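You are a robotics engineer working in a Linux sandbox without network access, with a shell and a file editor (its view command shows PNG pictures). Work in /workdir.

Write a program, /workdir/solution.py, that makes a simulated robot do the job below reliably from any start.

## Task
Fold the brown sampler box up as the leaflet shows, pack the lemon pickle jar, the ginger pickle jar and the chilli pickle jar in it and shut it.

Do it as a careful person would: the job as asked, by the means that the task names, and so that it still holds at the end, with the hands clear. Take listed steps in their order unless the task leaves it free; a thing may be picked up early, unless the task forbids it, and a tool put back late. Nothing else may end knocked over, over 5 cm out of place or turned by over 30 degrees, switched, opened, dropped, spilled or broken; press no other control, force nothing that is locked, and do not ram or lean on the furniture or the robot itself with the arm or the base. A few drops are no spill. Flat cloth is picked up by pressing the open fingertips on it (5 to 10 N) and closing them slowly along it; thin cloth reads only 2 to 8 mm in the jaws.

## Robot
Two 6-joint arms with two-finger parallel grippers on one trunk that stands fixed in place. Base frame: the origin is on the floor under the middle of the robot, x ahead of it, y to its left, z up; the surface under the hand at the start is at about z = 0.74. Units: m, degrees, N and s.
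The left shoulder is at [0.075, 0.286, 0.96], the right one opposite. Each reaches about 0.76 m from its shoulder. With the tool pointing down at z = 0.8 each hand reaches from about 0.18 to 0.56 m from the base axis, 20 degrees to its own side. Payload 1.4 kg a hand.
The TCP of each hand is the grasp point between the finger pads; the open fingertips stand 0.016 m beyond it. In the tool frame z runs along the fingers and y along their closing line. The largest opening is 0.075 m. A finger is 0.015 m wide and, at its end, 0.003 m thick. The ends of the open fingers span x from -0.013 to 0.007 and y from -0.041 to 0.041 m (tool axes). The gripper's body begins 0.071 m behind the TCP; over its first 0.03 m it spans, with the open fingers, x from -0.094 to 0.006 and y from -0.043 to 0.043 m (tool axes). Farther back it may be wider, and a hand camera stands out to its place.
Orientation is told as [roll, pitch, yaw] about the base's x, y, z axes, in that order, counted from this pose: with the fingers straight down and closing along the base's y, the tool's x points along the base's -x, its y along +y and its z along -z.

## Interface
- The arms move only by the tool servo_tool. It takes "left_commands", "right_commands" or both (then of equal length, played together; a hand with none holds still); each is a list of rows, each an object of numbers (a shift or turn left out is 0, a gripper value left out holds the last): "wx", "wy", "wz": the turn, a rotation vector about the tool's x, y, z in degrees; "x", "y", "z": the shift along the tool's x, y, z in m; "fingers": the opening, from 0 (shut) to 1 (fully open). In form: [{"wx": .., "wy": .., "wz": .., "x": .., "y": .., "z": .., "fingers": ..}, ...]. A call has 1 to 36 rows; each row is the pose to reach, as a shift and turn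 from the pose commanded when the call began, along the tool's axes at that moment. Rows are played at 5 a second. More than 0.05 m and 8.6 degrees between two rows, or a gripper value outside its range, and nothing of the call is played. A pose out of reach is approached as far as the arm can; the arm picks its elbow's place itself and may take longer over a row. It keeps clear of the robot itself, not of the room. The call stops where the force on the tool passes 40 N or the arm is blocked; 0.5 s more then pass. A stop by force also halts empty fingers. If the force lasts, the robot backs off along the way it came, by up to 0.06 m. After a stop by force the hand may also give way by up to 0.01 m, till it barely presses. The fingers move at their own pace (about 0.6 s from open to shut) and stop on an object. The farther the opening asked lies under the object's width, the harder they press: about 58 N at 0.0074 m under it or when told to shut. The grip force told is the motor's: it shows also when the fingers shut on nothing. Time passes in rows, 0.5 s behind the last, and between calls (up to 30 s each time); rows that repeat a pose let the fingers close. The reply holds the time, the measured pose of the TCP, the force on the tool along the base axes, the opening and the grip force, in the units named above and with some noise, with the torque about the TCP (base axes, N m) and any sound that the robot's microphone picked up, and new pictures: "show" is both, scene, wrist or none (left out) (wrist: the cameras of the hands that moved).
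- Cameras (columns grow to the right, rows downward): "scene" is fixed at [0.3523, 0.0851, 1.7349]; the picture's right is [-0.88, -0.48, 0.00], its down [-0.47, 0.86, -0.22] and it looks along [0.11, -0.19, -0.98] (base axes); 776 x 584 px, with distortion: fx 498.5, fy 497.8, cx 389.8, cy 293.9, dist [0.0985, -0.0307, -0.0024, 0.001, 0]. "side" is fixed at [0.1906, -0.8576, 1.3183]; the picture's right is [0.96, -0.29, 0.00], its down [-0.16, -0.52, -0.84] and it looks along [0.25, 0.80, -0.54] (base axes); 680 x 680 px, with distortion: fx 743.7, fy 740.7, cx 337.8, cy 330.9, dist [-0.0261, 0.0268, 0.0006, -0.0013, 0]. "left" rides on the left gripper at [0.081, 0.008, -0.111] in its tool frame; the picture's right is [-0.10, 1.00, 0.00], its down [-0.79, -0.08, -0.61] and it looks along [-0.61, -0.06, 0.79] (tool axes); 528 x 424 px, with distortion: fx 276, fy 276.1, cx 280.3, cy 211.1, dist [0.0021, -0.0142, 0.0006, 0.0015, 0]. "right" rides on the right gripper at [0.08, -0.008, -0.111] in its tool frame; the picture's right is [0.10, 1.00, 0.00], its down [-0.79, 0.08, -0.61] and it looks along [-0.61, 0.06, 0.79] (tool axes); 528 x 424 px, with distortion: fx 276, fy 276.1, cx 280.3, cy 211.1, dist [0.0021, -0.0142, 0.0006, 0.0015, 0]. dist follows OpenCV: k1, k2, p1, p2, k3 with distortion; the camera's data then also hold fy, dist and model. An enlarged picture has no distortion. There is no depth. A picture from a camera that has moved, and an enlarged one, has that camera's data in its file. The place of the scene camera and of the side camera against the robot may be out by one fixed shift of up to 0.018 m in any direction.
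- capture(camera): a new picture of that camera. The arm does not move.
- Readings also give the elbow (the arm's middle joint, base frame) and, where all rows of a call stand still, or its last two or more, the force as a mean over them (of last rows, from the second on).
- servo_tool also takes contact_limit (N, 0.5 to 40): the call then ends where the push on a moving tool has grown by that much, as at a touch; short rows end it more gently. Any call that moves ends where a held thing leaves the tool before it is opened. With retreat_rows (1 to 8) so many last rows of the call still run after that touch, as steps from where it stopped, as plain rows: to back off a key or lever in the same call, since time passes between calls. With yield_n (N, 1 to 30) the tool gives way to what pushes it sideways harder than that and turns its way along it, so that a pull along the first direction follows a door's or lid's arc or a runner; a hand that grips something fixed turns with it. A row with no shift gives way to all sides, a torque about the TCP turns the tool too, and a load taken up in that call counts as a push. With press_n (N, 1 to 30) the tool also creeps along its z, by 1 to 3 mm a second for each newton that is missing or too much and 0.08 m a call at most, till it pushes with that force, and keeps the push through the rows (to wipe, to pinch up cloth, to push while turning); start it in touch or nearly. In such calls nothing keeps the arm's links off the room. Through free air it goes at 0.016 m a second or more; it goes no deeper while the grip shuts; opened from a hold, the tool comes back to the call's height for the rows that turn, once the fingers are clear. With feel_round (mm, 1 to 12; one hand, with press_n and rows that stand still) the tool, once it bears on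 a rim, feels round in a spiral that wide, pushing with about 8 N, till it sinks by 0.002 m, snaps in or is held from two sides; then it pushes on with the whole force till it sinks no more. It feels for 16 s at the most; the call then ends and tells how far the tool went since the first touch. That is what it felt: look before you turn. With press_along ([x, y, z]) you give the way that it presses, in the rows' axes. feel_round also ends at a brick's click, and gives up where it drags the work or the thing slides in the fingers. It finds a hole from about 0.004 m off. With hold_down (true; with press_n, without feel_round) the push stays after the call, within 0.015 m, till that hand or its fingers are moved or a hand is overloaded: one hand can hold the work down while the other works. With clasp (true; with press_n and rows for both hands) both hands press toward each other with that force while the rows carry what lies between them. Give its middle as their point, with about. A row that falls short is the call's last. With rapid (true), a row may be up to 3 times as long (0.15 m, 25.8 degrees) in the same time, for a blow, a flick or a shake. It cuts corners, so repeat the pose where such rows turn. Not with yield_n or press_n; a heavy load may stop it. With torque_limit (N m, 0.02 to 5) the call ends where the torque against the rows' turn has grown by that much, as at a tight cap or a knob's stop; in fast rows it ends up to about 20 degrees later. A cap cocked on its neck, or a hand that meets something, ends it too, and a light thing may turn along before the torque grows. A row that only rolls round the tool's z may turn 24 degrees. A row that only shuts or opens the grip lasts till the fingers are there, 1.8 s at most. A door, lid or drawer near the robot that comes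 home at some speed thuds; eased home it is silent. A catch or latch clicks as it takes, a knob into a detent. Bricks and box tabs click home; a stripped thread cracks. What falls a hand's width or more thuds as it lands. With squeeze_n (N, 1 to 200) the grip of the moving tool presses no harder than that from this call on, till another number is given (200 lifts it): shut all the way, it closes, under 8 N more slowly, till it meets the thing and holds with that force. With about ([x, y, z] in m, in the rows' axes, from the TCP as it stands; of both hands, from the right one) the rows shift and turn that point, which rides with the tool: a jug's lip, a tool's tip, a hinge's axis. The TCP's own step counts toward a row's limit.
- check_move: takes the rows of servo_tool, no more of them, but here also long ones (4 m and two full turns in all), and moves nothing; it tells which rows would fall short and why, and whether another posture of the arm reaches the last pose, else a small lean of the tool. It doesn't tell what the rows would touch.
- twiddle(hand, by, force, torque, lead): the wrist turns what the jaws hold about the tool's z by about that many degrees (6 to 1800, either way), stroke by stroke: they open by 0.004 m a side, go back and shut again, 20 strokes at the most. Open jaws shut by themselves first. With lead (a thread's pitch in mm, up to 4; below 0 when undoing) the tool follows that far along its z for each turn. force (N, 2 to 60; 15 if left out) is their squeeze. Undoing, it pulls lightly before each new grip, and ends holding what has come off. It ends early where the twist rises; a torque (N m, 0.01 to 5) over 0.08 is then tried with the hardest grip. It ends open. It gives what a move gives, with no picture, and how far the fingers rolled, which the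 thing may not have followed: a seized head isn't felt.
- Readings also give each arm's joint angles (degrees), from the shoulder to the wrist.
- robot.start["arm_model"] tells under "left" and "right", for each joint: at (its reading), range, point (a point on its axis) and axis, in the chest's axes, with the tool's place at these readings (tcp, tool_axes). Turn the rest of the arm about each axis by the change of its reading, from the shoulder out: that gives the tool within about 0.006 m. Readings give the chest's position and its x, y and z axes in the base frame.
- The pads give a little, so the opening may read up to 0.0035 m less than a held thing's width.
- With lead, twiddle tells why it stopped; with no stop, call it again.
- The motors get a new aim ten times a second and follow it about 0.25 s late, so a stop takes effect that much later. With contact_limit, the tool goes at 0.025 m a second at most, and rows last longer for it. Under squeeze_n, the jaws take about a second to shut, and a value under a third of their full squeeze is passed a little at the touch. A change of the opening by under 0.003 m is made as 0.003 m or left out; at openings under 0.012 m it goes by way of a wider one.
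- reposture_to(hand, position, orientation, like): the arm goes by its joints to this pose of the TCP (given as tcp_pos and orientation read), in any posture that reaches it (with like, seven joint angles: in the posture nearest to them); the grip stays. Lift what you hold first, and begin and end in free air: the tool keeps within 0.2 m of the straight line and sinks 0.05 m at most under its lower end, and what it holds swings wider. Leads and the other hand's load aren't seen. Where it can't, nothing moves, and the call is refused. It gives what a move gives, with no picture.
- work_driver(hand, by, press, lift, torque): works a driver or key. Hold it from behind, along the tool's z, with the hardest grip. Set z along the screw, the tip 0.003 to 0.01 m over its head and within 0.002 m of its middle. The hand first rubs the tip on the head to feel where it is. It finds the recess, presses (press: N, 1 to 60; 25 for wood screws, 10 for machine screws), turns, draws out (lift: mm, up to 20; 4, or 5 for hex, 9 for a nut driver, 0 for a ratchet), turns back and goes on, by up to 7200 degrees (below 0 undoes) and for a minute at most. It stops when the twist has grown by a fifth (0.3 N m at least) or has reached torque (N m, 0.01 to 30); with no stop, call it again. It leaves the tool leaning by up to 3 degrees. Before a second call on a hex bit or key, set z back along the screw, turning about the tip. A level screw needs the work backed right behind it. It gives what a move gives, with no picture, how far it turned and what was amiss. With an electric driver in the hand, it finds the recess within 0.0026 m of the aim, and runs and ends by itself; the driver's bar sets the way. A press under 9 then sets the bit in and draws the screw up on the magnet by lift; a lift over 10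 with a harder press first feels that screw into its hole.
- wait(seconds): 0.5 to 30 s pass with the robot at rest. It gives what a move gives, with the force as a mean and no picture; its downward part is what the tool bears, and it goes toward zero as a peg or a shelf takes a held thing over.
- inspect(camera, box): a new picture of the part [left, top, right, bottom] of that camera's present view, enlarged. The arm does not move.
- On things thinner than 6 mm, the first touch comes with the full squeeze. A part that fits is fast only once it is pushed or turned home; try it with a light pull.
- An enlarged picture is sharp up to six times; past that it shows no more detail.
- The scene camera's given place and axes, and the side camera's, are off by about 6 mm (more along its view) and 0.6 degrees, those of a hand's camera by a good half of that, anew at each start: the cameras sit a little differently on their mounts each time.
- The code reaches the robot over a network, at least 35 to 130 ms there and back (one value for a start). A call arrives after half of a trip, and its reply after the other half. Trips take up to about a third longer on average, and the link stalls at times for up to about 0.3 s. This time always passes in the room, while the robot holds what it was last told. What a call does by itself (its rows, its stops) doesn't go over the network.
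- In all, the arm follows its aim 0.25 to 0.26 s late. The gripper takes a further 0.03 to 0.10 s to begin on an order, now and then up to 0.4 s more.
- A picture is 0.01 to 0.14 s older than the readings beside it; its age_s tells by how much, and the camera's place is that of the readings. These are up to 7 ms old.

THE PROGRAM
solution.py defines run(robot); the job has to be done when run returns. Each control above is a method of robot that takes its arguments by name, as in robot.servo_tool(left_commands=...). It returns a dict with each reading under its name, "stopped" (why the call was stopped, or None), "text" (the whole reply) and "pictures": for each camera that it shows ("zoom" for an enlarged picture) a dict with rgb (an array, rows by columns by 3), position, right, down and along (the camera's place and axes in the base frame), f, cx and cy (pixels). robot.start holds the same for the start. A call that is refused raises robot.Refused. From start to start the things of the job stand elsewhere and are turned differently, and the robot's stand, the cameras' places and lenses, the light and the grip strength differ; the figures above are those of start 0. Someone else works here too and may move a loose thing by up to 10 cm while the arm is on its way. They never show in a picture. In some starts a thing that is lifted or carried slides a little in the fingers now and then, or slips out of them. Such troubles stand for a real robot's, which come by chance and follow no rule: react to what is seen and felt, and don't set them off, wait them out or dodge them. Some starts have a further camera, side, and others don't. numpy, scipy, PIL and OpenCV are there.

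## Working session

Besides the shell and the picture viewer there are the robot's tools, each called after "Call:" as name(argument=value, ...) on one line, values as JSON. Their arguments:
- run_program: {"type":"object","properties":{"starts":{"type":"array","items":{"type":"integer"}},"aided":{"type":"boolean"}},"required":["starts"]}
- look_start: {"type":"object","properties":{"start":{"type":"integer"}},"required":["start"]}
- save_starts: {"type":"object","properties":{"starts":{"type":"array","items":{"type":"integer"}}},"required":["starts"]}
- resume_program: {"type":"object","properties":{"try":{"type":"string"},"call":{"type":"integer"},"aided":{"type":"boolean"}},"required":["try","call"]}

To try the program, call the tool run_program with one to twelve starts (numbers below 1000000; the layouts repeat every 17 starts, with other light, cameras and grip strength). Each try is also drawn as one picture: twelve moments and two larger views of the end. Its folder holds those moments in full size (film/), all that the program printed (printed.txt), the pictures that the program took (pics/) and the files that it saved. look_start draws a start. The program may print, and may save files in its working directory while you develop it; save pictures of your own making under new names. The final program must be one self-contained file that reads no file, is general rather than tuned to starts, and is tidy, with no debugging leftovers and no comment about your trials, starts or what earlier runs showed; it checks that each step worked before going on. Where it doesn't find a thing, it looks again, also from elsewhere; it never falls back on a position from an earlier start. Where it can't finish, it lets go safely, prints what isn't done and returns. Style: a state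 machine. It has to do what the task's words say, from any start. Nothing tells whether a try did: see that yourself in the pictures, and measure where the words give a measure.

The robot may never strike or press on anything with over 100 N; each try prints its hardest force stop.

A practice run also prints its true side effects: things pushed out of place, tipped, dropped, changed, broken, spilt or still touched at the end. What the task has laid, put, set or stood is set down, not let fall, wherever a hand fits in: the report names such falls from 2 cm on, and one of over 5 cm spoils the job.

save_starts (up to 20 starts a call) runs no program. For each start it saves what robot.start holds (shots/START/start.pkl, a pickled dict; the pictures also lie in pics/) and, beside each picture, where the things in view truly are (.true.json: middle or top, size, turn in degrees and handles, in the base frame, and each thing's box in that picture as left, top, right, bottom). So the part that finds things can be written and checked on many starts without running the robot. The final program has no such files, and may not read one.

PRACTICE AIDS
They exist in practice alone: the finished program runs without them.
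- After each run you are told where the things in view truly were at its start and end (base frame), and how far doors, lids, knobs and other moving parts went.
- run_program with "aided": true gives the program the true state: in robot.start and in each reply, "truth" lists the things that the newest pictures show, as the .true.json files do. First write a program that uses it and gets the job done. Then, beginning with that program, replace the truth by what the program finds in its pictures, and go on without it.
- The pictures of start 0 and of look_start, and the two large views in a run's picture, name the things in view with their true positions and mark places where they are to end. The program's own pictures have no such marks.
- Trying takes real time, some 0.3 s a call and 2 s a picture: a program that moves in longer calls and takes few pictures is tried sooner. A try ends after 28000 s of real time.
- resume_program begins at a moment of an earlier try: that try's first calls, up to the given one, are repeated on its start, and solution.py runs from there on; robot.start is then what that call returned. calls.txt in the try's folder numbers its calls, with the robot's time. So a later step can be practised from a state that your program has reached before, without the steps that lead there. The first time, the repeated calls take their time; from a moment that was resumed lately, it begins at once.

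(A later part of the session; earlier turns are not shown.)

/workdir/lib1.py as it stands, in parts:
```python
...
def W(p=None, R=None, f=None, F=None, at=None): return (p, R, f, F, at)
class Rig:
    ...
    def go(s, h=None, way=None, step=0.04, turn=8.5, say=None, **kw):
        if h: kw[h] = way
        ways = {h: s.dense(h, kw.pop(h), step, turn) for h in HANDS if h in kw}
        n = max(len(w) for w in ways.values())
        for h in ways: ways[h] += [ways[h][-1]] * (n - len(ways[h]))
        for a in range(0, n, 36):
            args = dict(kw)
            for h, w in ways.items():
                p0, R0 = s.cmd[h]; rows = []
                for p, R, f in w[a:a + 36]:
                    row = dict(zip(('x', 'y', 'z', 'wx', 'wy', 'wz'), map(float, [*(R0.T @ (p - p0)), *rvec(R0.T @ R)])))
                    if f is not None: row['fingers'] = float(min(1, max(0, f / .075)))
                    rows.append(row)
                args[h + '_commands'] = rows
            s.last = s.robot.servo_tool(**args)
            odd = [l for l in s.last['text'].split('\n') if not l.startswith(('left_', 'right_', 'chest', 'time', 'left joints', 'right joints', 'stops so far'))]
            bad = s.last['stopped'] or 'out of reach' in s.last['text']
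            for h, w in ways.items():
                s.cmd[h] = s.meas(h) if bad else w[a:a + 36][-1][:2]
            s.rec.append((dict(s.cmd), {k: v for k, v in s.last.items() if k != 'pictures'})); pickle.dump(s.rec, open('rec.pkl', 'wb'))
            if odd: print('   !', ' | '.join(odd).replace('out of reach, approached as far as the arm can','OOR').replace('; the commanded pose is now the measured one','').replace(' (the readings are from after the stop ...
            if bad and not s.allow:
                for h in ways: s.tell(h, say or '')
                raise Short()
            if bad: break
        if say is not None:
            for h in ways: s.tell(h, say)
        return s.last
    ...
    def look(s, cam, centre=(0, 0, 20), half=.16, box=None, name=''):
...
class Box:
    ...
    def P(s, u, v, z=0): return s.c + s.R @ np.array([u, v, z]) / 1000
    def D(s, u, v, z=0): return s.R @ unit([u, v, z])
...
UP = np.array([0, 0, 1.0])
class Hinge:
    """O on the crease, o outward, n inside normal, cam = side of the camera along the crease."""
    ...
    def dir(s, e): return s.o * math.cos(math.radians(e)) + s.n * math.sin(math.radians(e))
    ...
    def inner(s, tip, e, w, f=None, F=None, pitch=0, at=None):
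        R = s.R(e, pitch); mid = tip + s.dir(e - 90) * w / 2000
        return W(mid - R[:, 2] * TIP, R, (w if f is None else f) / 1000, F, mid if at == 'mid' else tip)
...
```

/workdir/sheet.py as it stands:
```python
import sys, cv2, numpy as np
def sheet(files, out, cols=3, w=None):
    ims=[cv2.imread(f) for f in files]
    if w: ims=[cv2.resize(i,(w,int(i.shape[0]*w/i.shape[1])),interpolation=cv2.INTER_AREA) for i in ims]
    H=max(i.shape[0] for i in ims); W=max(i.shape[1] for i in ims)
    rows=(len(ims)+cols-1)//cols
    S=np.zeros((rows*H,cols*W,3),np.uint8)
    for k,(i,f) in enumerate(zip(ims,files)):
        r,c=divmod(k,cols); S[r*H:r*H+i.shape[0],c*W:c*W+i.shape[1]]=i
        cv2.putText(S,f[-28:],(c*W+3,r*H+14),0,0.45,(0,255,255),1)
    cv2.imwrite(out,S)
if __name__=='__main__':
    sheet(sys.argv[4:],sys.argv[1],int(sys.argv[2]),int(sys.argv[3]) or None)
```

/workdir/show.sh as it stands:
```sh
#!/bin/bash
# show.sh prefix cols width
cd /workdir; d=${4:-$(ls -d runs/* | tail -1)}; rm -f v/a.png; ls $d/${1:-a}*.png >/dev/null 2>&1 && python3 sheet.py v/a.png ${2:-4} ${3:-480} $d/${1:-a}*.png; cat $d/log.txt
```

Call:
resume_program(try="031_start0", call=170, aided=true)

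```text
start 0: the program ran to its end; ended at 350 s after 22 calls; force stops 0; side effects: sampler inner is still touched; sampler left side is still touched; picture: runs/039_start0/film.png
truly, at the start (base frame, m): brown sampler box middle [0.341, -0.12, 0.741], turned 148.0 degrees; lemon pickle jar middle [0.472, 0.058, 0.76], turned 74.0 degrees; brown sampler box inside top [0.34, -0.122, 0.743], turned 148.0 degrees; ginger pickle jar middle [0.641, -0.131, 0.76], turned -167.0 degrees; chilli pickle jar middle [0.616, 0.123, 0.76], turned -70.0 degrees; brown sampler box back wall middle [0.282, -0.215, 0.741], turned to -0.0 degrees (shut 90.0, open 0.0); brown sampler box left back ear middle [0.372, -0.27, 0.741], turned to 0.0 degrees (shut 90.0, open 0.0); brown sampler box left side middle [0.431, -0.176, 0.741], turned to 0.0 degrees (shut 90.0, open 0.0); brown sampler box lid middle [0.226, -0.305, 0.741], turned to 0.0 degrees (shut 90.0, open 0.0); brown sampler box right back ear middle [0.192, -0.158, 0.741], turned to 0.0 degrees (shut 90.0, open 0.0); brown sampler box left lid wing middle [0.306, -0.358, 0.741], turned to 0.0 degrees (shut 90.0, open 0.0); brown sampler box right front ear middle [0.31, 0.031, 0.741], turned to -0.0 degrees (shut 90.0, open 0.0); brown sampler box right side middle [0.25, -0.064, 0.741], turned to 0.0 degrees (shut 90.0, open 0.0); brown sampler box front wall middle [0.399, -0.026, 0.741], turned to -0.0 degrees (shut 90.0, open 0.0); brown sampler box left front ear middle [0.49, -0.081, 0.741], turned to -0.0 degrees (shut 90.0, open 0.0); brown sampler box right lid wing middle [0.143, -0.257, 0.741], turned to 0.0 degrees (shut 90.0, open 0.0)
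truly, at the end (base frame, m): brown sampler box middle [0.387, -0.096, 0.742], turned 173.0 degrees; lemon pickle jar middle [0.521, 0.19, 0.76], turned 89.0 degrees; brown sampler box inside top [0.387, -0.098, 0.743], turned 173.0 degrees; ginger pickle jar middle [0.641, -0.131, 0.76], turned -167.0 degrees; chilli pickle jar middle [0.616, 0.123, 0.76], turned -70.0 degrees; brown sampler box front wall middle [0.398, -0.01, 0.766], turned to 88.8 degrees (shut 90.0, open 0.0); brown sampler box inner wall middle [0.397, -0.022, 0.771], turned to 100.9 degrees (shut 90.0, open 0.0); brown sampler box wall top middle [0.398, -0.012, 0.792], turned to 63.1 degrees (shut 90.0, open 0.0); brown sampler box left side middle [0.469, -0.107, 0.766], turned to 87.5 degrees (shut 90.0, open 0.0); brown sampler box right front ear middle [0.345, -0.007, 0.768], turned to 89.5 degrees (shut 90.0, open 0.0); brown sampler box left back ear middle [0.432, -0.189, 0.767], turned to 82.3 degrees (shut 90.0, open 0.0); brown sampler box left front ear middle [0.451, -0.02, 0.767], turned to 89.5 degrees (shut 90.0, open 0.0); brown sampler box right side middle [0.306, -0.086, 0.767], turned to 87.6 degrees (shut 90.0, open 0.0); brown sampler box back wall middle [0.374, -0.207, 0.742], turned to 0.1 degrees (shut 90.0, open 0.0); brown sampler box right back ear middle [0.32, -0.18, 0.767], turned to 73.6 degrees (shut 90.0, open 0.0); brown sampler box left lid wing middle [0.455, -0.327, 0.742], turned to 1.2 degrees (shut 90.0, open 0.0)
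truly, parts that move: brown sampler box back wall turns from 90 (shut) to 0 (open) degrees: -0 at the start, -0 to 0.1 on the way, 0.1 at the end; brown sampler box left back ear turns from 90 (shut) to 0 (open) degrees: 0 at the start, 0 to 82.3 on the way, 82.3 at the end; brown sampler box left side turns from 90 (shut) to 0 (open) degrees: 0 at the start, 0 to 88.1 on the way, 87.5 at the end; brown sampler box lid turns from 90 (shut) to 0 (open) degrees: 0 at the start, 0 to 0 on the way, 0 at the end; brown sampler box right back ear turns from 90 (shut) to 0 (open) degrees: 0 at the start, 0 to 73.7 on the way, 73.6 at the end; brown sampler box left lid wing turns from 90 (shut) to 0 (open) degrees: 0 at the start, 0 to 1.3 on the way, 1.2 at the end; brown sampler box right front ear turns from 90 (shut) to 0 (open) degrees: -0 at the start, -0 to 108.5 on the way, 89.5 at the end; brown sampler box right side turns from 90 (shut) to 0 (open) degrees: 0 at the start, 0 to 91.7 on the way, 87.6 at the end
```

```bash
cd /workdir && ./show.sh a 6 330
```

```text
resumed 0.0006 /workdir/runs/031_start0/rec.pkl
s       t337.0 l tip(72 6 39) z(-0.06 0.03 -1.00) F(4 1 16) T(-0.0 0.2 0.0) w33.3 g5
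  >> 0  Lbe=82 Lfe=97 Lside=87 Lwing=1 Rbe=74 Rfe=106 Rside=92 front=91 inner=51 top=65 box 388 -96 741 83 0
s       t338.5 l tip(76 5 26) z(-0.03 0.02 -1.00) F(1 0 5) T(0.0 -0.0 -0.1) w29.0 g2
  >> 1  Lfe=89 Rfe=89 Rside=88 front=88 inner=70 top=75
s       t340.0 l tip(77 3 18) z(-0.03 0.01 -1.00) F(2 2 2) T(-0.0 0.0 -0.0) w25.7 g1
  >> 2  inner=87 top=69
s       t341.5 l tip(79 3 15) z(-0.03 0.01 -1.00) F(2 3 4) T(-0.0 -0.1 -0.1) w22.1 g2
  >> 3  inner=92
s       t343.1 l tip(80 2 11) z(-0.03 0.01 -1.00) F(-0 0 4) T(0.0 -0.1 -0.1) w19.5 g2
  >> 4  front=89 inner=97
s       t344.2 l tip(82 3 5) z(-0.03 0.01 -1.00) F(-2 -4 3) T(0.0 -0.1 -0.1) w14.9 g3
  >> 5  inner=104
s       t345.7 l tip(84 2 4) z(-0.02 0.01 -1.00) F(2 3 8) T(-0.1 -0.0 -0.1) w11.9 g6
  >> 6  inner=107
s       t346.7 l tip(84 3 3) z(-0.03 0.01 -1.00) F(-3 -6 11) T(0.2 -0.2 -0.2) w9.9 g14
  >> 7  front=90 inner=110
shut    t348.1 l tip(84 3 3) z(-0.03 0.01 -1.00) F(-3 -6 9) T(0.5 -0.7 -0.4) w8.9 g54
  >> 8  
ease    t350.1 l tip(82 2 8) z(-0.01 0.01 -1.00) F(-1 0 -2) T(0.0 -0.1 -0.1) w25.1 g1
  >> 9  front=89 inner=101 top=63
  >> 10  
```

```bash
cd /workdir && cat > e13.py <<'E'
def main(robot):
    g=Rig(robot,0); B=g.B
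    H=Hinge(B.P(86.5,0,1.5),B.D(1,0),UP,B.D(0,1))
    def at(u,z,w,e=90,f=None): return H.inner(B.P(u,0,z),e,w,f)
    g.go('left',[at(57,26,33,88),at(58,23,31,88),at(58,23,31,88)],say='slip'); g.look('left')
    g.go('left',[at(59,30,30,88),at(61,38,28,88),at(63,42,25,88),at(63,42,25,88)],say='raise'); g.look('left')
    for u,z,w in ((66,36,21),(69,31,17),(71,26,14),(74,20,11),(76,14,7),(77,8,4)):
        g.go('left',[at(u,z,w,88)],say='s'); g.look('left')
    g.go('left',[at(70,18,25)]*3,say='ease'); g.look('left'); g.look('side',(60,0,20),half=.1)
E
cat lib1.py prim.py e13.py > solution.py
```

```text
(no output)
```

Call:
resume_program(try="031_start0", call=170, aided=true)

```text
start 0: the program ran to its end; ended at 339 s after 4 calls; force stops 0; side effects: sampler front is still touched; sampler inner is still touched; sampler left side is still touched; picture: runs/040_start0/film.png
truly, at the start (base frame, m): brown sampler box middle [0.341, -0.12, 0.741], turned 148.0 degrees; lemon pickle jar middle [0.472, 0.058, 0.76], turned 74.0 degrees; brown sampler box inside top [0.34, -0.122, 0.743], turned 148.0 degrees; ginger pickle jar middle [0.641, -0.131, 0.76], turned -167.0 degrees; chilli pickle jar middle [0.616, 0.123, 0.76], turned -70.0 degrees; brown sampler box back wall middle [0.282, -0.215, 0.741], turned to -0.0 degrees (shut 90.0, open 0.0); brown sampler box left back ear middle [0.372, -0.27, 0.741], turned to 0.0 degrees (shut 90.0, open 0.0); brown sampler box left side middle [0.431, -0.176, 0.741], turned to 0.0 degrees (shut 90.0, open 0.0); brown sampler box lid middle [0.226, -0.305, 0.741], turned to 0.0 degrees (shut 90.0, open 0.0); brown sampler box right back ear middle [0.192, -0.158, 0.741], turned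 to 0.0 degrees (shut 90.0, open 0.0); brown sampler box left lid wing middle [0.306, -0.358, 0.741], turned to 0.0 degrees (shut 90.0, open 0.0); brown sampler box right front ear middle [0.31, 0.031, 0.741], turned to -0.0 degrees (shut 90.0, open 0.0); brown sampler box right side middle [0.25, -0.064, 0.741], turned to 0.0 degrees (shut 90.0, open 0.0); brown sampler box front wall middle [0.399, -0.026, 0.741], turned to -0.0 degrees (shut 90.0, open 0.0); brown sampler box left front ear middle [0.49, -0.081, 0.741], turned to -0.0 degrees (shut 90.0, open 0.0); brown sampler box right lid wing middle [0.143, -0.257, 0.741], turned to 0.0 degrees (shut 90.0, open 0.0)
truly, at the end (base frame, m): brown sampler box middle [0.388, -0.096, 0.748], turned 173.0 degrees; lemon pickle jar middle [0.521, 0.19, 0.76], turned 89.0 degrees; brown sampler box inside top [0.388, -0.098, 0.749], turned 173.0 degrees; ginger pickle jar middle [0.641, -0.131, 0.76], turned -167.0 degrees; chilli pickle jar middle [0.616, 0.123, 0.76], turned -70.0 degrees; brown sampler box wall top middle [0.403, -0.012, 0.797], turned to 76.0 degrees (shut 90.0, open 0.0); brown sampler box inner wall middle [0.399, -0.03, 0.779], turned to 69.4 degrees (shut 90.0, open 0.0); brown sampler box front wall middle [0.401, -0.01, 0.772], turned to 87.6 degrees (shut 90.0, open 0.0); brown sampler box left side middle [0.47, -0.107, 0.766], turned to 91.4 degrees (shut 90.0, open 0.0); brown sampler box right front ear middle [0.348, -0.007, 0.777], turned to 89.4 degrees (shut 90.0, open 0.0); brown sampler box left back ear middle [0.432, -0.19, 0.767], turned to 82.3 degrees (shut 90.0, open 0.0); brown sampler box left front ear middle [0.452, -0.02, 0.767], turned to 89.5 degrees (shut 90.0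, open 0.0); brown sampler box right side middle [0.308, -0.086, 0.778], turned to 87.9 degrees (shut 90.0, open 0.0); brown sampler box back wall middle [0.374, -0.207, 0.748], turned to 1.1 degrees (shut 90.0, open 0.0); brown sampler box right back ear middle [0.323, -0.179, 0.777], turned to 73.6 degrees (shut 90.0, open 0.0); brown sampler box left lid wing middle [0.455, -0.327, 0.743], turned to 1.2 degrees (shut 90.0, open 0.0)
truly, parts that move: brown sampler box back wall turns from 90 (shut) to 0 (open) degrees: -0 at the start, -0 to 1.1 on the way, 1.1 at the end; brown sampler box left back ear turns from 90 (shut) to 0 (open) degrees: 0 at the start, 0 to 82.3 on the way, 82.3 at the end; brown sampler box left side turns from 90 (shut) to 0 (open) degrees: 0 at the start, 0 to 91.4 on the way, 91.4 at the end; brown sampler box lid turns from 90 (shut) to 0 (open) degrees: 0 at the start, 0 to 0 on the way, 0 at the end; brown sampler box right back ear turns from 90 (shut) to 0 (open) degrees: 0 at the start, 0 to 73.6 on the way, 73.6 at the end; brown sampler box left lid wing turns from 90 (shut) to 0 (open) degrees: 0 at the start, 0 to 1.2 on the way, 1.2 at the end; brown sampler box right front ear turns from 90 (shut) to 0 (open) degrees: -0 at the start, -0 to 108.5 on the way, 89.4 at the end; brown sampler box right side turns from 90 (shut) to 0 (open) degrees: 0 at the start, 0 to 91.6 on the way, 87.9 at the end
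```

```bash
cd /workdir && ./show.sh a 6 330
```

```text
resumed 0.0006 /workdir/runs/031_start0/rec.pkl
slip    t336.9 l tip(75 5 27) z(-0.03 0.02 -1.00) F(5 6 4) T(-0.0 0.0 -0.0) w29.4 g3
  >> 0  Lbe=82 Lfe=91 Lside=88 Lwing=1 Rbe=74 Rfe=91 Rside=88 front=89 inner=68 top=74 box 388 -96 741 83 0
   ! stopped in row 4 (left hand): the held thing left the tool
raise   t338.8 l tip(79 2 39) z(-0.02 0.01 -1.00) F(0 -1 -1) T(0.0 0.1 -0.0) w24.8 g3
MOVE FELL SHORT
```

```bash
cd /workdir && python3 - <<'E'
s=open('lib1.py').read()
s=s.replace("bad = s.last['stopped'] or 'out of reach' in s.last['text']","bad = s.last['stopped'] or 'out of reach' in s.last['text']; soft = 'held thing left' in s.last['text']")
s=s.replace("if bad and not s.allow:","if soft:\n                k = int(s.last['text'].split('stopped in row ')[1].split()[0]); return s.go(say=say, **kw, **{h: [W(p, R, f) for p, R, f in w[min(a + k, n - 1):]] for h, w in ways.items()})\n            if bad and not s.allow:")
open('lib1.py','w').write(s)
E
cat > e13.py <<'E'
def main(robot):
    g=Rig(robot,0); B=g.B
    H=Hinge(B.P(86.5,0,1.5),B.D(1,0),UP,B.D(0,1))
    def at(u,z,w,e=90,f=None): return H.inner(B.P(u,0,z),e,w,f)
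    g.go('left',[at(46,46,56,60),at(48,40,50,60),at(51,34,45,60),at(54,29,40,60)],say='a'); g.look('left')
    g.go('left',[at(57,26,36,60),at(60,24,33,60)],say='slip'); g.look('left')
    def A(z,w,e,f,u=87): return H.inner(B.P(u,0,z)-H.dir(e-90)*w/1000,e,w,f)
    for f in (27,24,21,18):
        g.go('left',[A(10,27,57,f)]*2,say='sq'); g.look('left')
    for e,w in ((65,22),(73,18),(81,14),(88,10)):
        g.go('left',[A(12,w,e,w-6)]*2,say='up'); g.look('left')
    g.go('left',[A(12,10,90,0)]*2,say='shut'); g.look('left')
    g.go('left',[at(70,18,25)]*3,say='ease'); g.look('left'); g.look('side',(60,0,20),half=.1)
E
cat lib1.py prim.py e13.py > solution.py
```

```text
(no output)
```

Call:
resume_program(try="031_start0", call=167, aided=true)

```text
start 0: the program ran to its end; ended at 353 s after 28 calls; force stops 0; side effects: sampler front is still touched; sampler inner is still touched; sampler left side is still touched; picture: runs/041_start0/film.png
truly, at the start (base frame, m): brown sampler box middle [0.341, -0.12, 0.741], turned 148.0 degrees; lemon pickle jar middle [0.472, 0.058, 0.76], turned 74.0 degrees; brown sampler box inside top [0.34, -0.122, 0.743], turned 148.0 degrees; ginger pickle jar middle [0.641, -0.131, 0.76], turned -167.0 degrees; chilli pickle jar middle [0.616, 0.123, 0.76], turned -70.0 degrees; brown sampler box back wall middle [0.282, -0.215, 0.741], turned to -0.0 degrees (shut 90.0, open 0.0); brown sampler box left back ear middle [0.372, -0.27, 0.741], turned to 0.0 degrees (shut 90.0, open 0.0); brown sampler box left side middle [0.431, -0.176, 0.741], turned to 0.0 degrees (shut 90.0, open 0.0); brown sampler box lid middle [0.226, -0.305, 0.741], turned to 0.0 degrees (shut 90.0, open 0.0);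 brown sampler box right back ear middle [0.192, -0.158, 0.741], turned to 0.0 degrees (shut 90.0, open 0.0); brown sampler box left lid wing middle [0.306, -0.358, 0.741], turned to 0.0 degrees (shut 90.0, open 0.0); brown sampler box right front ear middle [0.31, 0.031, 0.741], turned to -0.0 degrees (shut 90.0, open 0.0); brown sampler box right side middle [0.25, -0.064, 0.741], turned to 0.0 degrees (shut 90.0, open 0.0); brown sampler box front wall middle [0.399, -0.026, 0.741], turned to -0.0 degrees (shut 90.0, open 0.0); brown sampler box left front ear middle [0.49, -0.081, 0.741], turned to -0.0 degrees (shut 90.0, open 0.0); brown sampler box right lid wing middle [0.143, -0.257, 0.741], turned to 0.0 degrees (shut 90.0, open 0.0)
truly, at the end (base frame, m): brown sampler box middle [0.39, -0.097, 0.742], turned 174.0 degrees; lemon pickle jar middle [0.521, 0.19, 0.76], turned 89.0 degrees; brown sampler box inside top [0.39, -0.099, 0.743], turned 174.0 degrees; ginger pickle jar middle [0.641, -0.131, 0.76], turned -167.0 degrees; chilli pickle jar middle [0.616, 0.123, 0.76], turned -70.0 degrees; brown sampler box inner wall middle [0.398, -0.027, 0.77], turned to 73.7 degrees (shut 90.0, open 0.0); brown sampler box front wall middle [0.4, -0.01, 0.766], turned to 88.1 degrees (shut 90.0, open 0.0); brown sampler box wall top middle [0.4, -0.013, 0.791], turned to 81.1 degrees (shut 90.0, open 0.0); brown sampler box left side middle [0.472, -0.107, 0.766], turned to 88.4 degrees (shut 90.0, open 0.0); brown sampler box right front ear middle [0.347, -0.008, 0.767], turned to 89.5 degrees (shut 90.0, open 0.0); brown sampler box left back ear middle [0.435, -0.19, 0.767], turned to 82.3 degrees (shut 90.0, open 0.0); brown sampler box left front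 ear middle [0.452, -0.02, 0.767], turned to 89.5 degrees (shut 90.0, open 0.0); brown sampler box right side middle [0.309, -0.088, 0.766], turned to 88.4 degrees (shut 90.0, open 0.0); brown sampler box back wall middle [0.378, -0.208, 0.742], turned to 0.0 degrees (shut 90.0, open 0.0); brown sampler box right back ear middle [0.325, -0.181, 0.767], turned to 73.6 degrees (shut 90.0, open 0.0); brown sampler box left lid wing middle [0.461, -0.327, 0.742], turned to 1.2 degrees (shut 90.0, open 0.0)
truly, parts that move: brown sampler box back wall turns from 90 (shut) to 0 (open) degrees: -0 at the start, -0.7 to 0.1 on the way, 0 at the end; brown sampler box left back ear turns from 90 (shut) to 0 (open) degrees: 0 at the start, 0 to 82.3 on the way, 82.3 at the end; brown sampler box left side turns from 90 (shut) to 0 (open) degrees: 0 at the start, 0 to 88.7 on the way, 88.4 at the end; brown sampler box lid turns from 90 (shut) to 0 (open) degrees: 0 at the start, 0 to 0 on the way, 0 at the end; brown sampler box right back ear turns from 90 (shut) to 0 (open) degrees: 0 at the start, 0 to 73.7 on the way, 73.6 at the end; brown sampler box left lid wing turns from 90 (shut) to 0 (open) degrees: 0 at the start, 0 to 1.3 on the way, 1.2 at the end; brown sampler box right front ear turns from 90 (shut) to 0 (open) degrees: -0 at the start, -0 to 111.6 on the way, 89.5 at the end; brown sampler box right side turns from 90 (shut) to 0 (open) degrees: 0 at the start, 0 to 91.7 on the way, 88.4 at the end
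```

```bash
cd /workdir && ./show.sh a 7 280
```

```text
resumed 0.0008 /workdir/runs/031_start0/rec.pkl
a       t334.4 l tip(69 4 32) z(-0.53 0.03 -0.85) F(6 1 13) T(0.0 -0.1 -0.0) w41.3 g8
  >> 0  Lbe=82 Lfe=94 Lside=88 Lwing=1 Rbe=74 Rfe=112 Rside=90 front=91 inner=24 top=76 box 388 -96 741 83 0
slip    t335.8 l tip(71 4 31) z(-0.54 0.03 -0.84) F(8 -3 18) T(-0.1 -0.1 -0.2) w35.3 g17
  >> 1  Lfe=93 Rfe=109 Rside=92 inner=43 top=67
   ! stopped in row 2 (left hand): the held thing left the tool
sq      t338.2 l tip(76 4 25) z(-0.56 0.02 -0.83) F(4 -1 10) T(-0.1 -0.1 -0.1) w25.7 g5
  >> 2  Rfe=90 Rside=88 inner=70 top=74
   ! stopped in row 2 (left hand): the held thing left the tool
sq      t341.0 l tip(76 4 24) z(-0.56 0.02 -0.83) F(4 2 9) T(-0.1 -0.2 -0.0) w24.8 g7
  >> 3  Lfe=89 front=88 inner=68 top=79 box 389 -99 742 84 0
sq      t342.4 l tip(78 4 24) z(-0.56 0.03 -0.83) F(4 3 10) T(-0.1 -0.5 -0.2) w24.1 g25
  >> 4  inner=69
sq      t344.4 l tip(78 3 24) z(-0.55 0.03 -0.83) F(4 3 11) T(-0.1 -0.7 -0.2) w23.1 g34
  >> 5  inner=72 top=81
up      t346.1 l tip(79 4 24) z(-0.43 0.03 -0.90) F(3 3 11) T(-0.2 -0.4 -0.1) w19.1 g21
  >> 6  inner=75 top=84
up      t347.8 l tip(81 5 25) z(-0.30 0.03 -0.95) F(4 2 16) T(-0.2 -0.3 -0.1) w15.8 g28
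  >> 7  Lside=89 inner=78 top=86
up      t349.0 l tip(82 6 26) z(-0.18 0.04 -0.98) F(8 1 19) T(-0.1 0.5 -0.0) w14.5 g59
  >> 8  
up      t350.2 l tip(82 6 28) z(-0.07 0.03 -1.00) F(6 0 21) T(-0.1 0.7 -0.0) w14.2 g58
  >> 9  inner=79
shut    t351.5 l tip(82 7 27) z(-0.04 0.03 -1.00) F(6 -0 22) T(-0.0 0.8 0.0) w14.2 g58
  >> 10  inner=80 top=85
ease    t352.9 l tip(81 3 20) z(-0.02 0.01 -1.00) F(3 3 3) T(0.1 0.0 -0.0) w25.4 g1
  >> 11  inner=74 top=81 box 390 -97 742 84 0
  >> 12  
```

```bash
cd /workdir && cat lib1.py
```

```text
import math, pickle
import numpy as np, cv2
from scipy.spatial.transform import Rotation as Rot
np.set_printoptions(precision=4, suppress=True, linewidth=160)
DOWN = np.diag([-1.0, 1.0, -1.0])
HANDS = ('left', 'right')
def unit(v):
    v = np.asarray(v, float); return v / np.linalg.norm(v)
def rot(axis, deg):
    return Rot.from_rotvec(unit(axis) * math.radians(deg)).as_matrix()
def rpy(r, p, y):
    return Rot.from_euler('xyz', [r, p, y], degrees=True).as_matrix() @ DOWN
def to_rpy(R):
    return Rot.from_matrix(R @ DOWN).as_euler('xyz', degrees=True)
def rvec(R):
    return np.degrees(Rot.from_matrix(R).as_rotvec())

class Kin:
    """Forward and inverse kinematics of one arm, from the robot's own arm model."""
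    USED = [0, 1, 3, 4, 5, 6]
    def __init__(s, model, chest):
        s.q0 = np.radians(np.array(model['at'])[s.USED])
        s.lim = np.radians(np.array(model['range'])[s.USED])
        s.pt = np.array(model['point'])[s.USED] + chest
        s.ax = np.array([unit(model['axis'][i]) for i in s.USED])
        s.tcp = np.array(model['tcp']) + chest
        U, _, V = np.linalg.svd(np.array(model['tool_axes']).T)
        s.R0 = U @ V
        s.K = [np.array([[0, -a[2], a[1]], [a[2], 0, -a[0]], [-a[1], a[0], 0]]) for a in s.ax]
    def fk(s, q):
        R = np.eye(3); t = np.zeros(3); pts = []; axs = []
        for i in range(6):
            pts.append(R @ s.pt[i] + t); axs.append(R @ s.ax[i])
            d = q[i] - s.q0[i]; K = s.K[i]
            Q = np.eye(3) + math.sin(d) * K + (1 - math.cos(d)) * (K @ K)
            t = t + R @ (s.pt[i] - Q @ s.pt[i]); R = R @ Q
        return R @ s.tcp + t, R @ s.R0, np.array(pts), np.array(axs)
    def jac(s, q):
        p, R, pts, axs = s.fk(q)
        return p, R, np.vstack([np.cross(axs, p - pts).T, axs.T])
    def ik(s, p, R, q=None):
        q = np.array(s.q0 if q is None else q, float)
        for _ in range(60):
            p1, R1, J = s.jac(q)
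            e = np.r_[p - p1, 0.2 * Rot.from_matrix(R @ R1.T).as_rotvec()]
            if np.linalg.norm(e) < 1e-4: break
            J[3:] *= 0.2
            dq = np.linalg.solve(J.T @ J + 1e-4 * np.eye(6), J.T @ e)
            q += dq * min(1, 0.4 / np.abs(dq).max()); q[2] = max(q[2], 0.01)
        q = (q + math.pi) % (2 * math.pi) - math.pi
        margin = np.degrees(np.minimum(q - s.lim[:, 0], s.lim[:, 1] - q))
        return q, (margin.min() if np.linalg.norm(e) < 1e-3 else -99)

STIFF = np.array([250, 400, 350, 11, 12, 10.0])
TIP = 0.016
class Short(Exception): pass
def W(p=None, R=None, f=None, F=None, at=None): return (p, R, f, F, at)
class Rig:
    def __init__(s, robot, start):
        import glob
        s.robot = robot; s.last = robot.start; s.rec = []; s.allow = False; s.k = 0
        s.shot = pickle.load(open('/workdir/shots/%d/start.pkl' % start, 'rb')); s.cams = s.shot['pictures']
        s.kin = {h: Kin(s.shot['arm_model'][h], np.array([0, 0, .96])) for h in HANDS}
        s.cmd = {h: s.meas(h) for h in HANDS}
        if s.last['time'] > .5:
            best = None
            for f in sorted(glob.glob('/workdir/runs/*_start%d/rec.pkl' % start)):
                for cmd, l in pickle.load(open(f, 'rb')):
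                    d = abs(l['time'] - s.last['time']) * .005 + sum(np.linalg.norm(np.array(l[h + '_tcp_pos']) - s.last[h + '_tcp_pos']) for h in HANDS)
                    if best is None or d <= best[0]: best = (d, cmd, f)
            s.cmd = dict(best[1]); print('resumed', round(best[0], 4), best[2])
        s.see(robot.capture(camera='scene')['truth'])
    def see(s, truth):
        s.truth = truth
        if any(t['name'] == 'brown sampler box' for t in truth): s.B = Box(truth)
        s.ang = {t['name'][18:]: t['now'] for t in truth if 'now' in t}
    def meas(s, h): return np.array(s.last[h + '_tcp_pos']), rpy(*s.last[h + '_orientation'])
    def q(s, h): return np.radians(np.array(s.last[h + '_joint angles'])[Kin.USED])
    def force(s, h): return np.array(s.last[h + '_ft_force'])
    def torque(s, h): return np.array(s.last[h + '_torque'])
    def width(s, h): return s.last[h + '_width']
    def grip(s, h): return s.last[h + '_grip_force']
    def loaded(s, h, p, R, F, at):
        k = s.kin[h]; q, _ = k.ik(p, R, s.q(h)); p0, R0, J = k.jac(q)
        at = p + R[:, 2] * TIP if at is None else at
        p1, R1 = k.fk(q + J.T @ np.r_[F, np.cross(at - p, F)] / STIFF)[:2]
        return p + p1 - p0, R1 @ R0.T @ R
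    def dense(s, h, way, step, turn):
        p0, R0 = s.cmd[h]; out = []
        for p1, R1, f, F, at in way:
            p1 = p0 if p1 is None else np.asarray(p1, float); R1 = R0 if R1 is None else R1
            if F is not None: p1, R1 = s.loaded(h, p1, R1, np.asarray(F, float), at)
            rv = Rot.from_matrix(R0.T @ R1).as_rotvec()
            n = max(1, math.ceil(np.linalg.norm(p1 - p0) / step - 1e-6), math.ceil(math.degrees(np.linalg.norm(rv)) / turn - 1e-6))
            for k in range(1, n + 1):
                out.append((p0 + (p1 - p0) * k / n, R0 @ Rot.from_rotvec(rv * k / n).as_matrix(), f))
            p0, R0 = p1, R1
        return out
    def go(s, h=None, way=None, step=0.04, turn=8.5, say=None, **kw):
        if h: kw[h] = way
        ways = {h: s.dense(h, kw.pop(h), step, turn) for h in HANDS if h in kw}
        n = max(len(w) for w in ways.values())
        for h in ways: ways[h] += [ways[h][-1]] * (n - len(ways[h]))
        for a in range(0, n, 36):
            args = dict(kw)
            for h, w in ways.items():
                p0, R0 = s.cmd[h]; rows = []
                for p, R, f in w[a:a + 36]:
                    row = dict(zip(('x', 'y', 'z', 'wx', 'wy', 'wz'), map(float, [*(R0.T @ (p - p0)), *rvec(R0.T @ R)])))
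                    if f is not None: row['fingers'] = float(min(1, max(0, f / .075)))
                    rows.append(row)
                args[h + '_commands'] = rows
            s.last = s.robot.servo_tool(**args)
            odd = [l for l in s.last['text'].split('\n') if not l.startswith(('left_', 'right_', 'chest', 'time', 'left joints', 'right joints', 'stops so far'))]
            bad = s.last['stopped'] or 'out of reach' in s.last['text']; soft = 'held thing left' in s.last['text']
            for h, w in ways.items():
                s.cmd[h] = s.meas(h) if bad else w[a:a + 36][-1][:2]
            s.rec.append((dict(s.cmd), {k: v for k, v in s.last.items() if k != 'pictures'})); pickle.dump(s.rec, open('rec.pkl', 'wb'))
            if odd: print('   !', ' | '.join(odd).replace('out of reach, approached as far as the arm can','OOR').replace('; the commanded pose is now the measured one','').replace(' (the readings are from after the stop)','')[:230])
            if soft:
                k = int(s.last['text'].split('stopped in row ')[1].split()[0]); return s.go(say=say, **kw, **{h: [W(p, R, f) for p, R, f in w[min(a + k, n - 1):]] for h, w in ways.items()})
            if bad and not s.allow:
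                for h in ways: s.tell(h, say or '')
                raise Short()
            if bad: break
        if say is not None:
            for h in ways: s.tell(h, say)
        return s.last
    def tell(s, h, say=''):
        p, R = s.meas(h); B = s.B; r = lambda x, n=0: ' '.join(('%%.%df' % n) % v for v in x)
        print('%-7s t%.1f %s tip(%s) z(%s) F(%s) T(%s) w%.1f g%.0f' % (say, s.last['time'], h[0], r(B.L(p + R[:, 2] * TIP)), r(B.R.T @ R[:, 2], 2), r(B.R.T @ s.force(h)), r(B.R.T @ s.torque(h), 1), s.width(h) * 1000, s.grip(h)))
    def look(s, cam, centre=(0, 0, 20), half=.16, box=None, name=''):
        if cam in HANDS: box = box or (70, 50, 490, 386)
        else:
            c = s.cams[cam]; X = s.B.P(*centre); uv = project(c, X); r = half * c['f'] / ((X - c['position']) @ c['along'])
            H, Wd = c['rgb'].shape[:2]; rx = r * Wd / H
            box = [max(0, uv[0] - rx), max(0, uv[1] - r), min(Wd, uv[0] + rx), min(H, uv[1] + r)]
        out = s.robot.inspect(camera=cam, box=[int(b) for b in box]); p = out['pictures']['zoom']; s.see(out['truth'])
        cv2.imwrite('a%02d.png' % s.k, p['rgb'][:, :, ::-1]); print('  >>', s.k, name, angles(out['truth'])); s.k += 1
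        return p
    def squeeze(s, h, n, tries=5):
        for i in range(tries):
            w0 = s.width(h); s.go(h, [W(f=0)], squeeze_n=n)
            if s.grip(h) > .75 * n and abs(s.width(h) - w0) < .002 or s.width(h) < .001: break
        s.tell(h, 'squeeze')
class Box:
    def __init__(s, truth):
        T = {t['name']: t for t in truth}; b = T['brown sampler box']
        s.c = np.array([*b['centre'][:2], 0.74]); s.R = rot([0, 0, 1], b['yaw'] - 90)
    def P(s, u, v, z=0): return s.c + s.R @ np.array([u, v, z]) / 1000
    def D(s, u, v, z=0): return s.R @ unit([u, v, z])
    def L(s, p): return s.R.T @ (p - s.c) * 1000
def frame(z, x):
    z = unit(z); x = unit(np.asarray(x, float) - z * (z @ x)); return np.stack([x, np.cross(z, x), z], 1)
UP = np.array([0, 0, 1.0])
class Hinge:
    """O on the crease, o outward, n inside normal, cam = side of the camera along the crease."""
    def __init__(s, O, o, n, cam): s.O, s.o, s.n, s.x = O, o, n, cam
    def dir(s, e): return s.o * math.cos(math.radians(e)) + s.n * math.sin(math.radians(e))
    def R(s, e, pitch=0):
        c, t = math.cos(math.radians(pitch)), math.sin(math.radians(pitch))
        return frame(-s.dir(e) * c - s.x * t, s.x)
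    def pt(s, a, b=0): return s.O + (s.o * a + s.n * b) / 1000
    def inner(s, tip, e, w, f=None, F=None, pitch=0, at=None):
        R = s.R(e, pitch); mid = tip + s.dir(e - 90) * w / 2000
        return W(mid - R[:, 2] * TIP, R, (w if f is None else f) / 1000, F, mid if at == 'mid' else tip)
    def arc(s, e, f, r=22, pitch=0, F=None, side=0):
        R = s.R(e, pitch); return W(s.O + s.dir(e) * r / 1000 + s.dir(e + 90) * side / 1000 - R[:, 2] * TIP, R, f / 1000, F)
def steps(a, b, d=8): return list(np.linspace(a, b, int(math.ceil(abs(b - a) / d)) + 1))[1:]
def project(p, X):
    d = X - p['position']; z = d @ p['along']; x = d @ p['right'] / z; y = d @ p['down'] / z
    if 'dist' in p:
        k1, k2, p1, p2, k3 = p['dist']; r = x * x + y * y; f = 1 + k1 * r + k2 * r * r + k3 * r ** 3
        x, y = x * f + 2 * p1 * x * y + p2 * (r + 2 * x * x), y * f + p1 * (r + 2 * y * y) + 2 * p2 * x * y
    return np.stack([p['f'] * x + p['cx'], p.get('fy', p['f']) * y + p['cy']], -1)

_seen = {}
def angles(truth):
    out = {t['name'][18:].replace('left ', 'L').replace('right ', 'R').replace('front ear','fe').replace('back ear','be').replace('lid wing','wing').replace(' wall','').replace('wall ','').replace('lid flap','flap'): t['now'] for t in truth if 'now' in t}
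    txt = ' '.join('%s=%.0f' % (k, v) for k, v in sorted(out.items()) if abs(v - _seen.get(k, 0)) > 1)
    _seen.update({k: v for k, v in out.items() if abs(v - _seen.get(k, 0)) > 1})
    for t in truth:
        if t['name'] == 'brown sampler box':
            b = np.r_[np.array(t['centre']) * 1000, t['yaw'] - 90, t['tilt']]
            if np.abs(b - _seen.get('box', 0)).max() > 1.5: txt += ' box ' + ' '.join('%.0f' % x for x in b); _seen['box'] = b
    return txt
import builtins
_log = open('log.txt', 'w')
def print(*a): builtins.print(*a, file=_log, flush=True)
def run(robot):
    try: main(robot)
    except Short: print('MOVE FELL SHORT')
```

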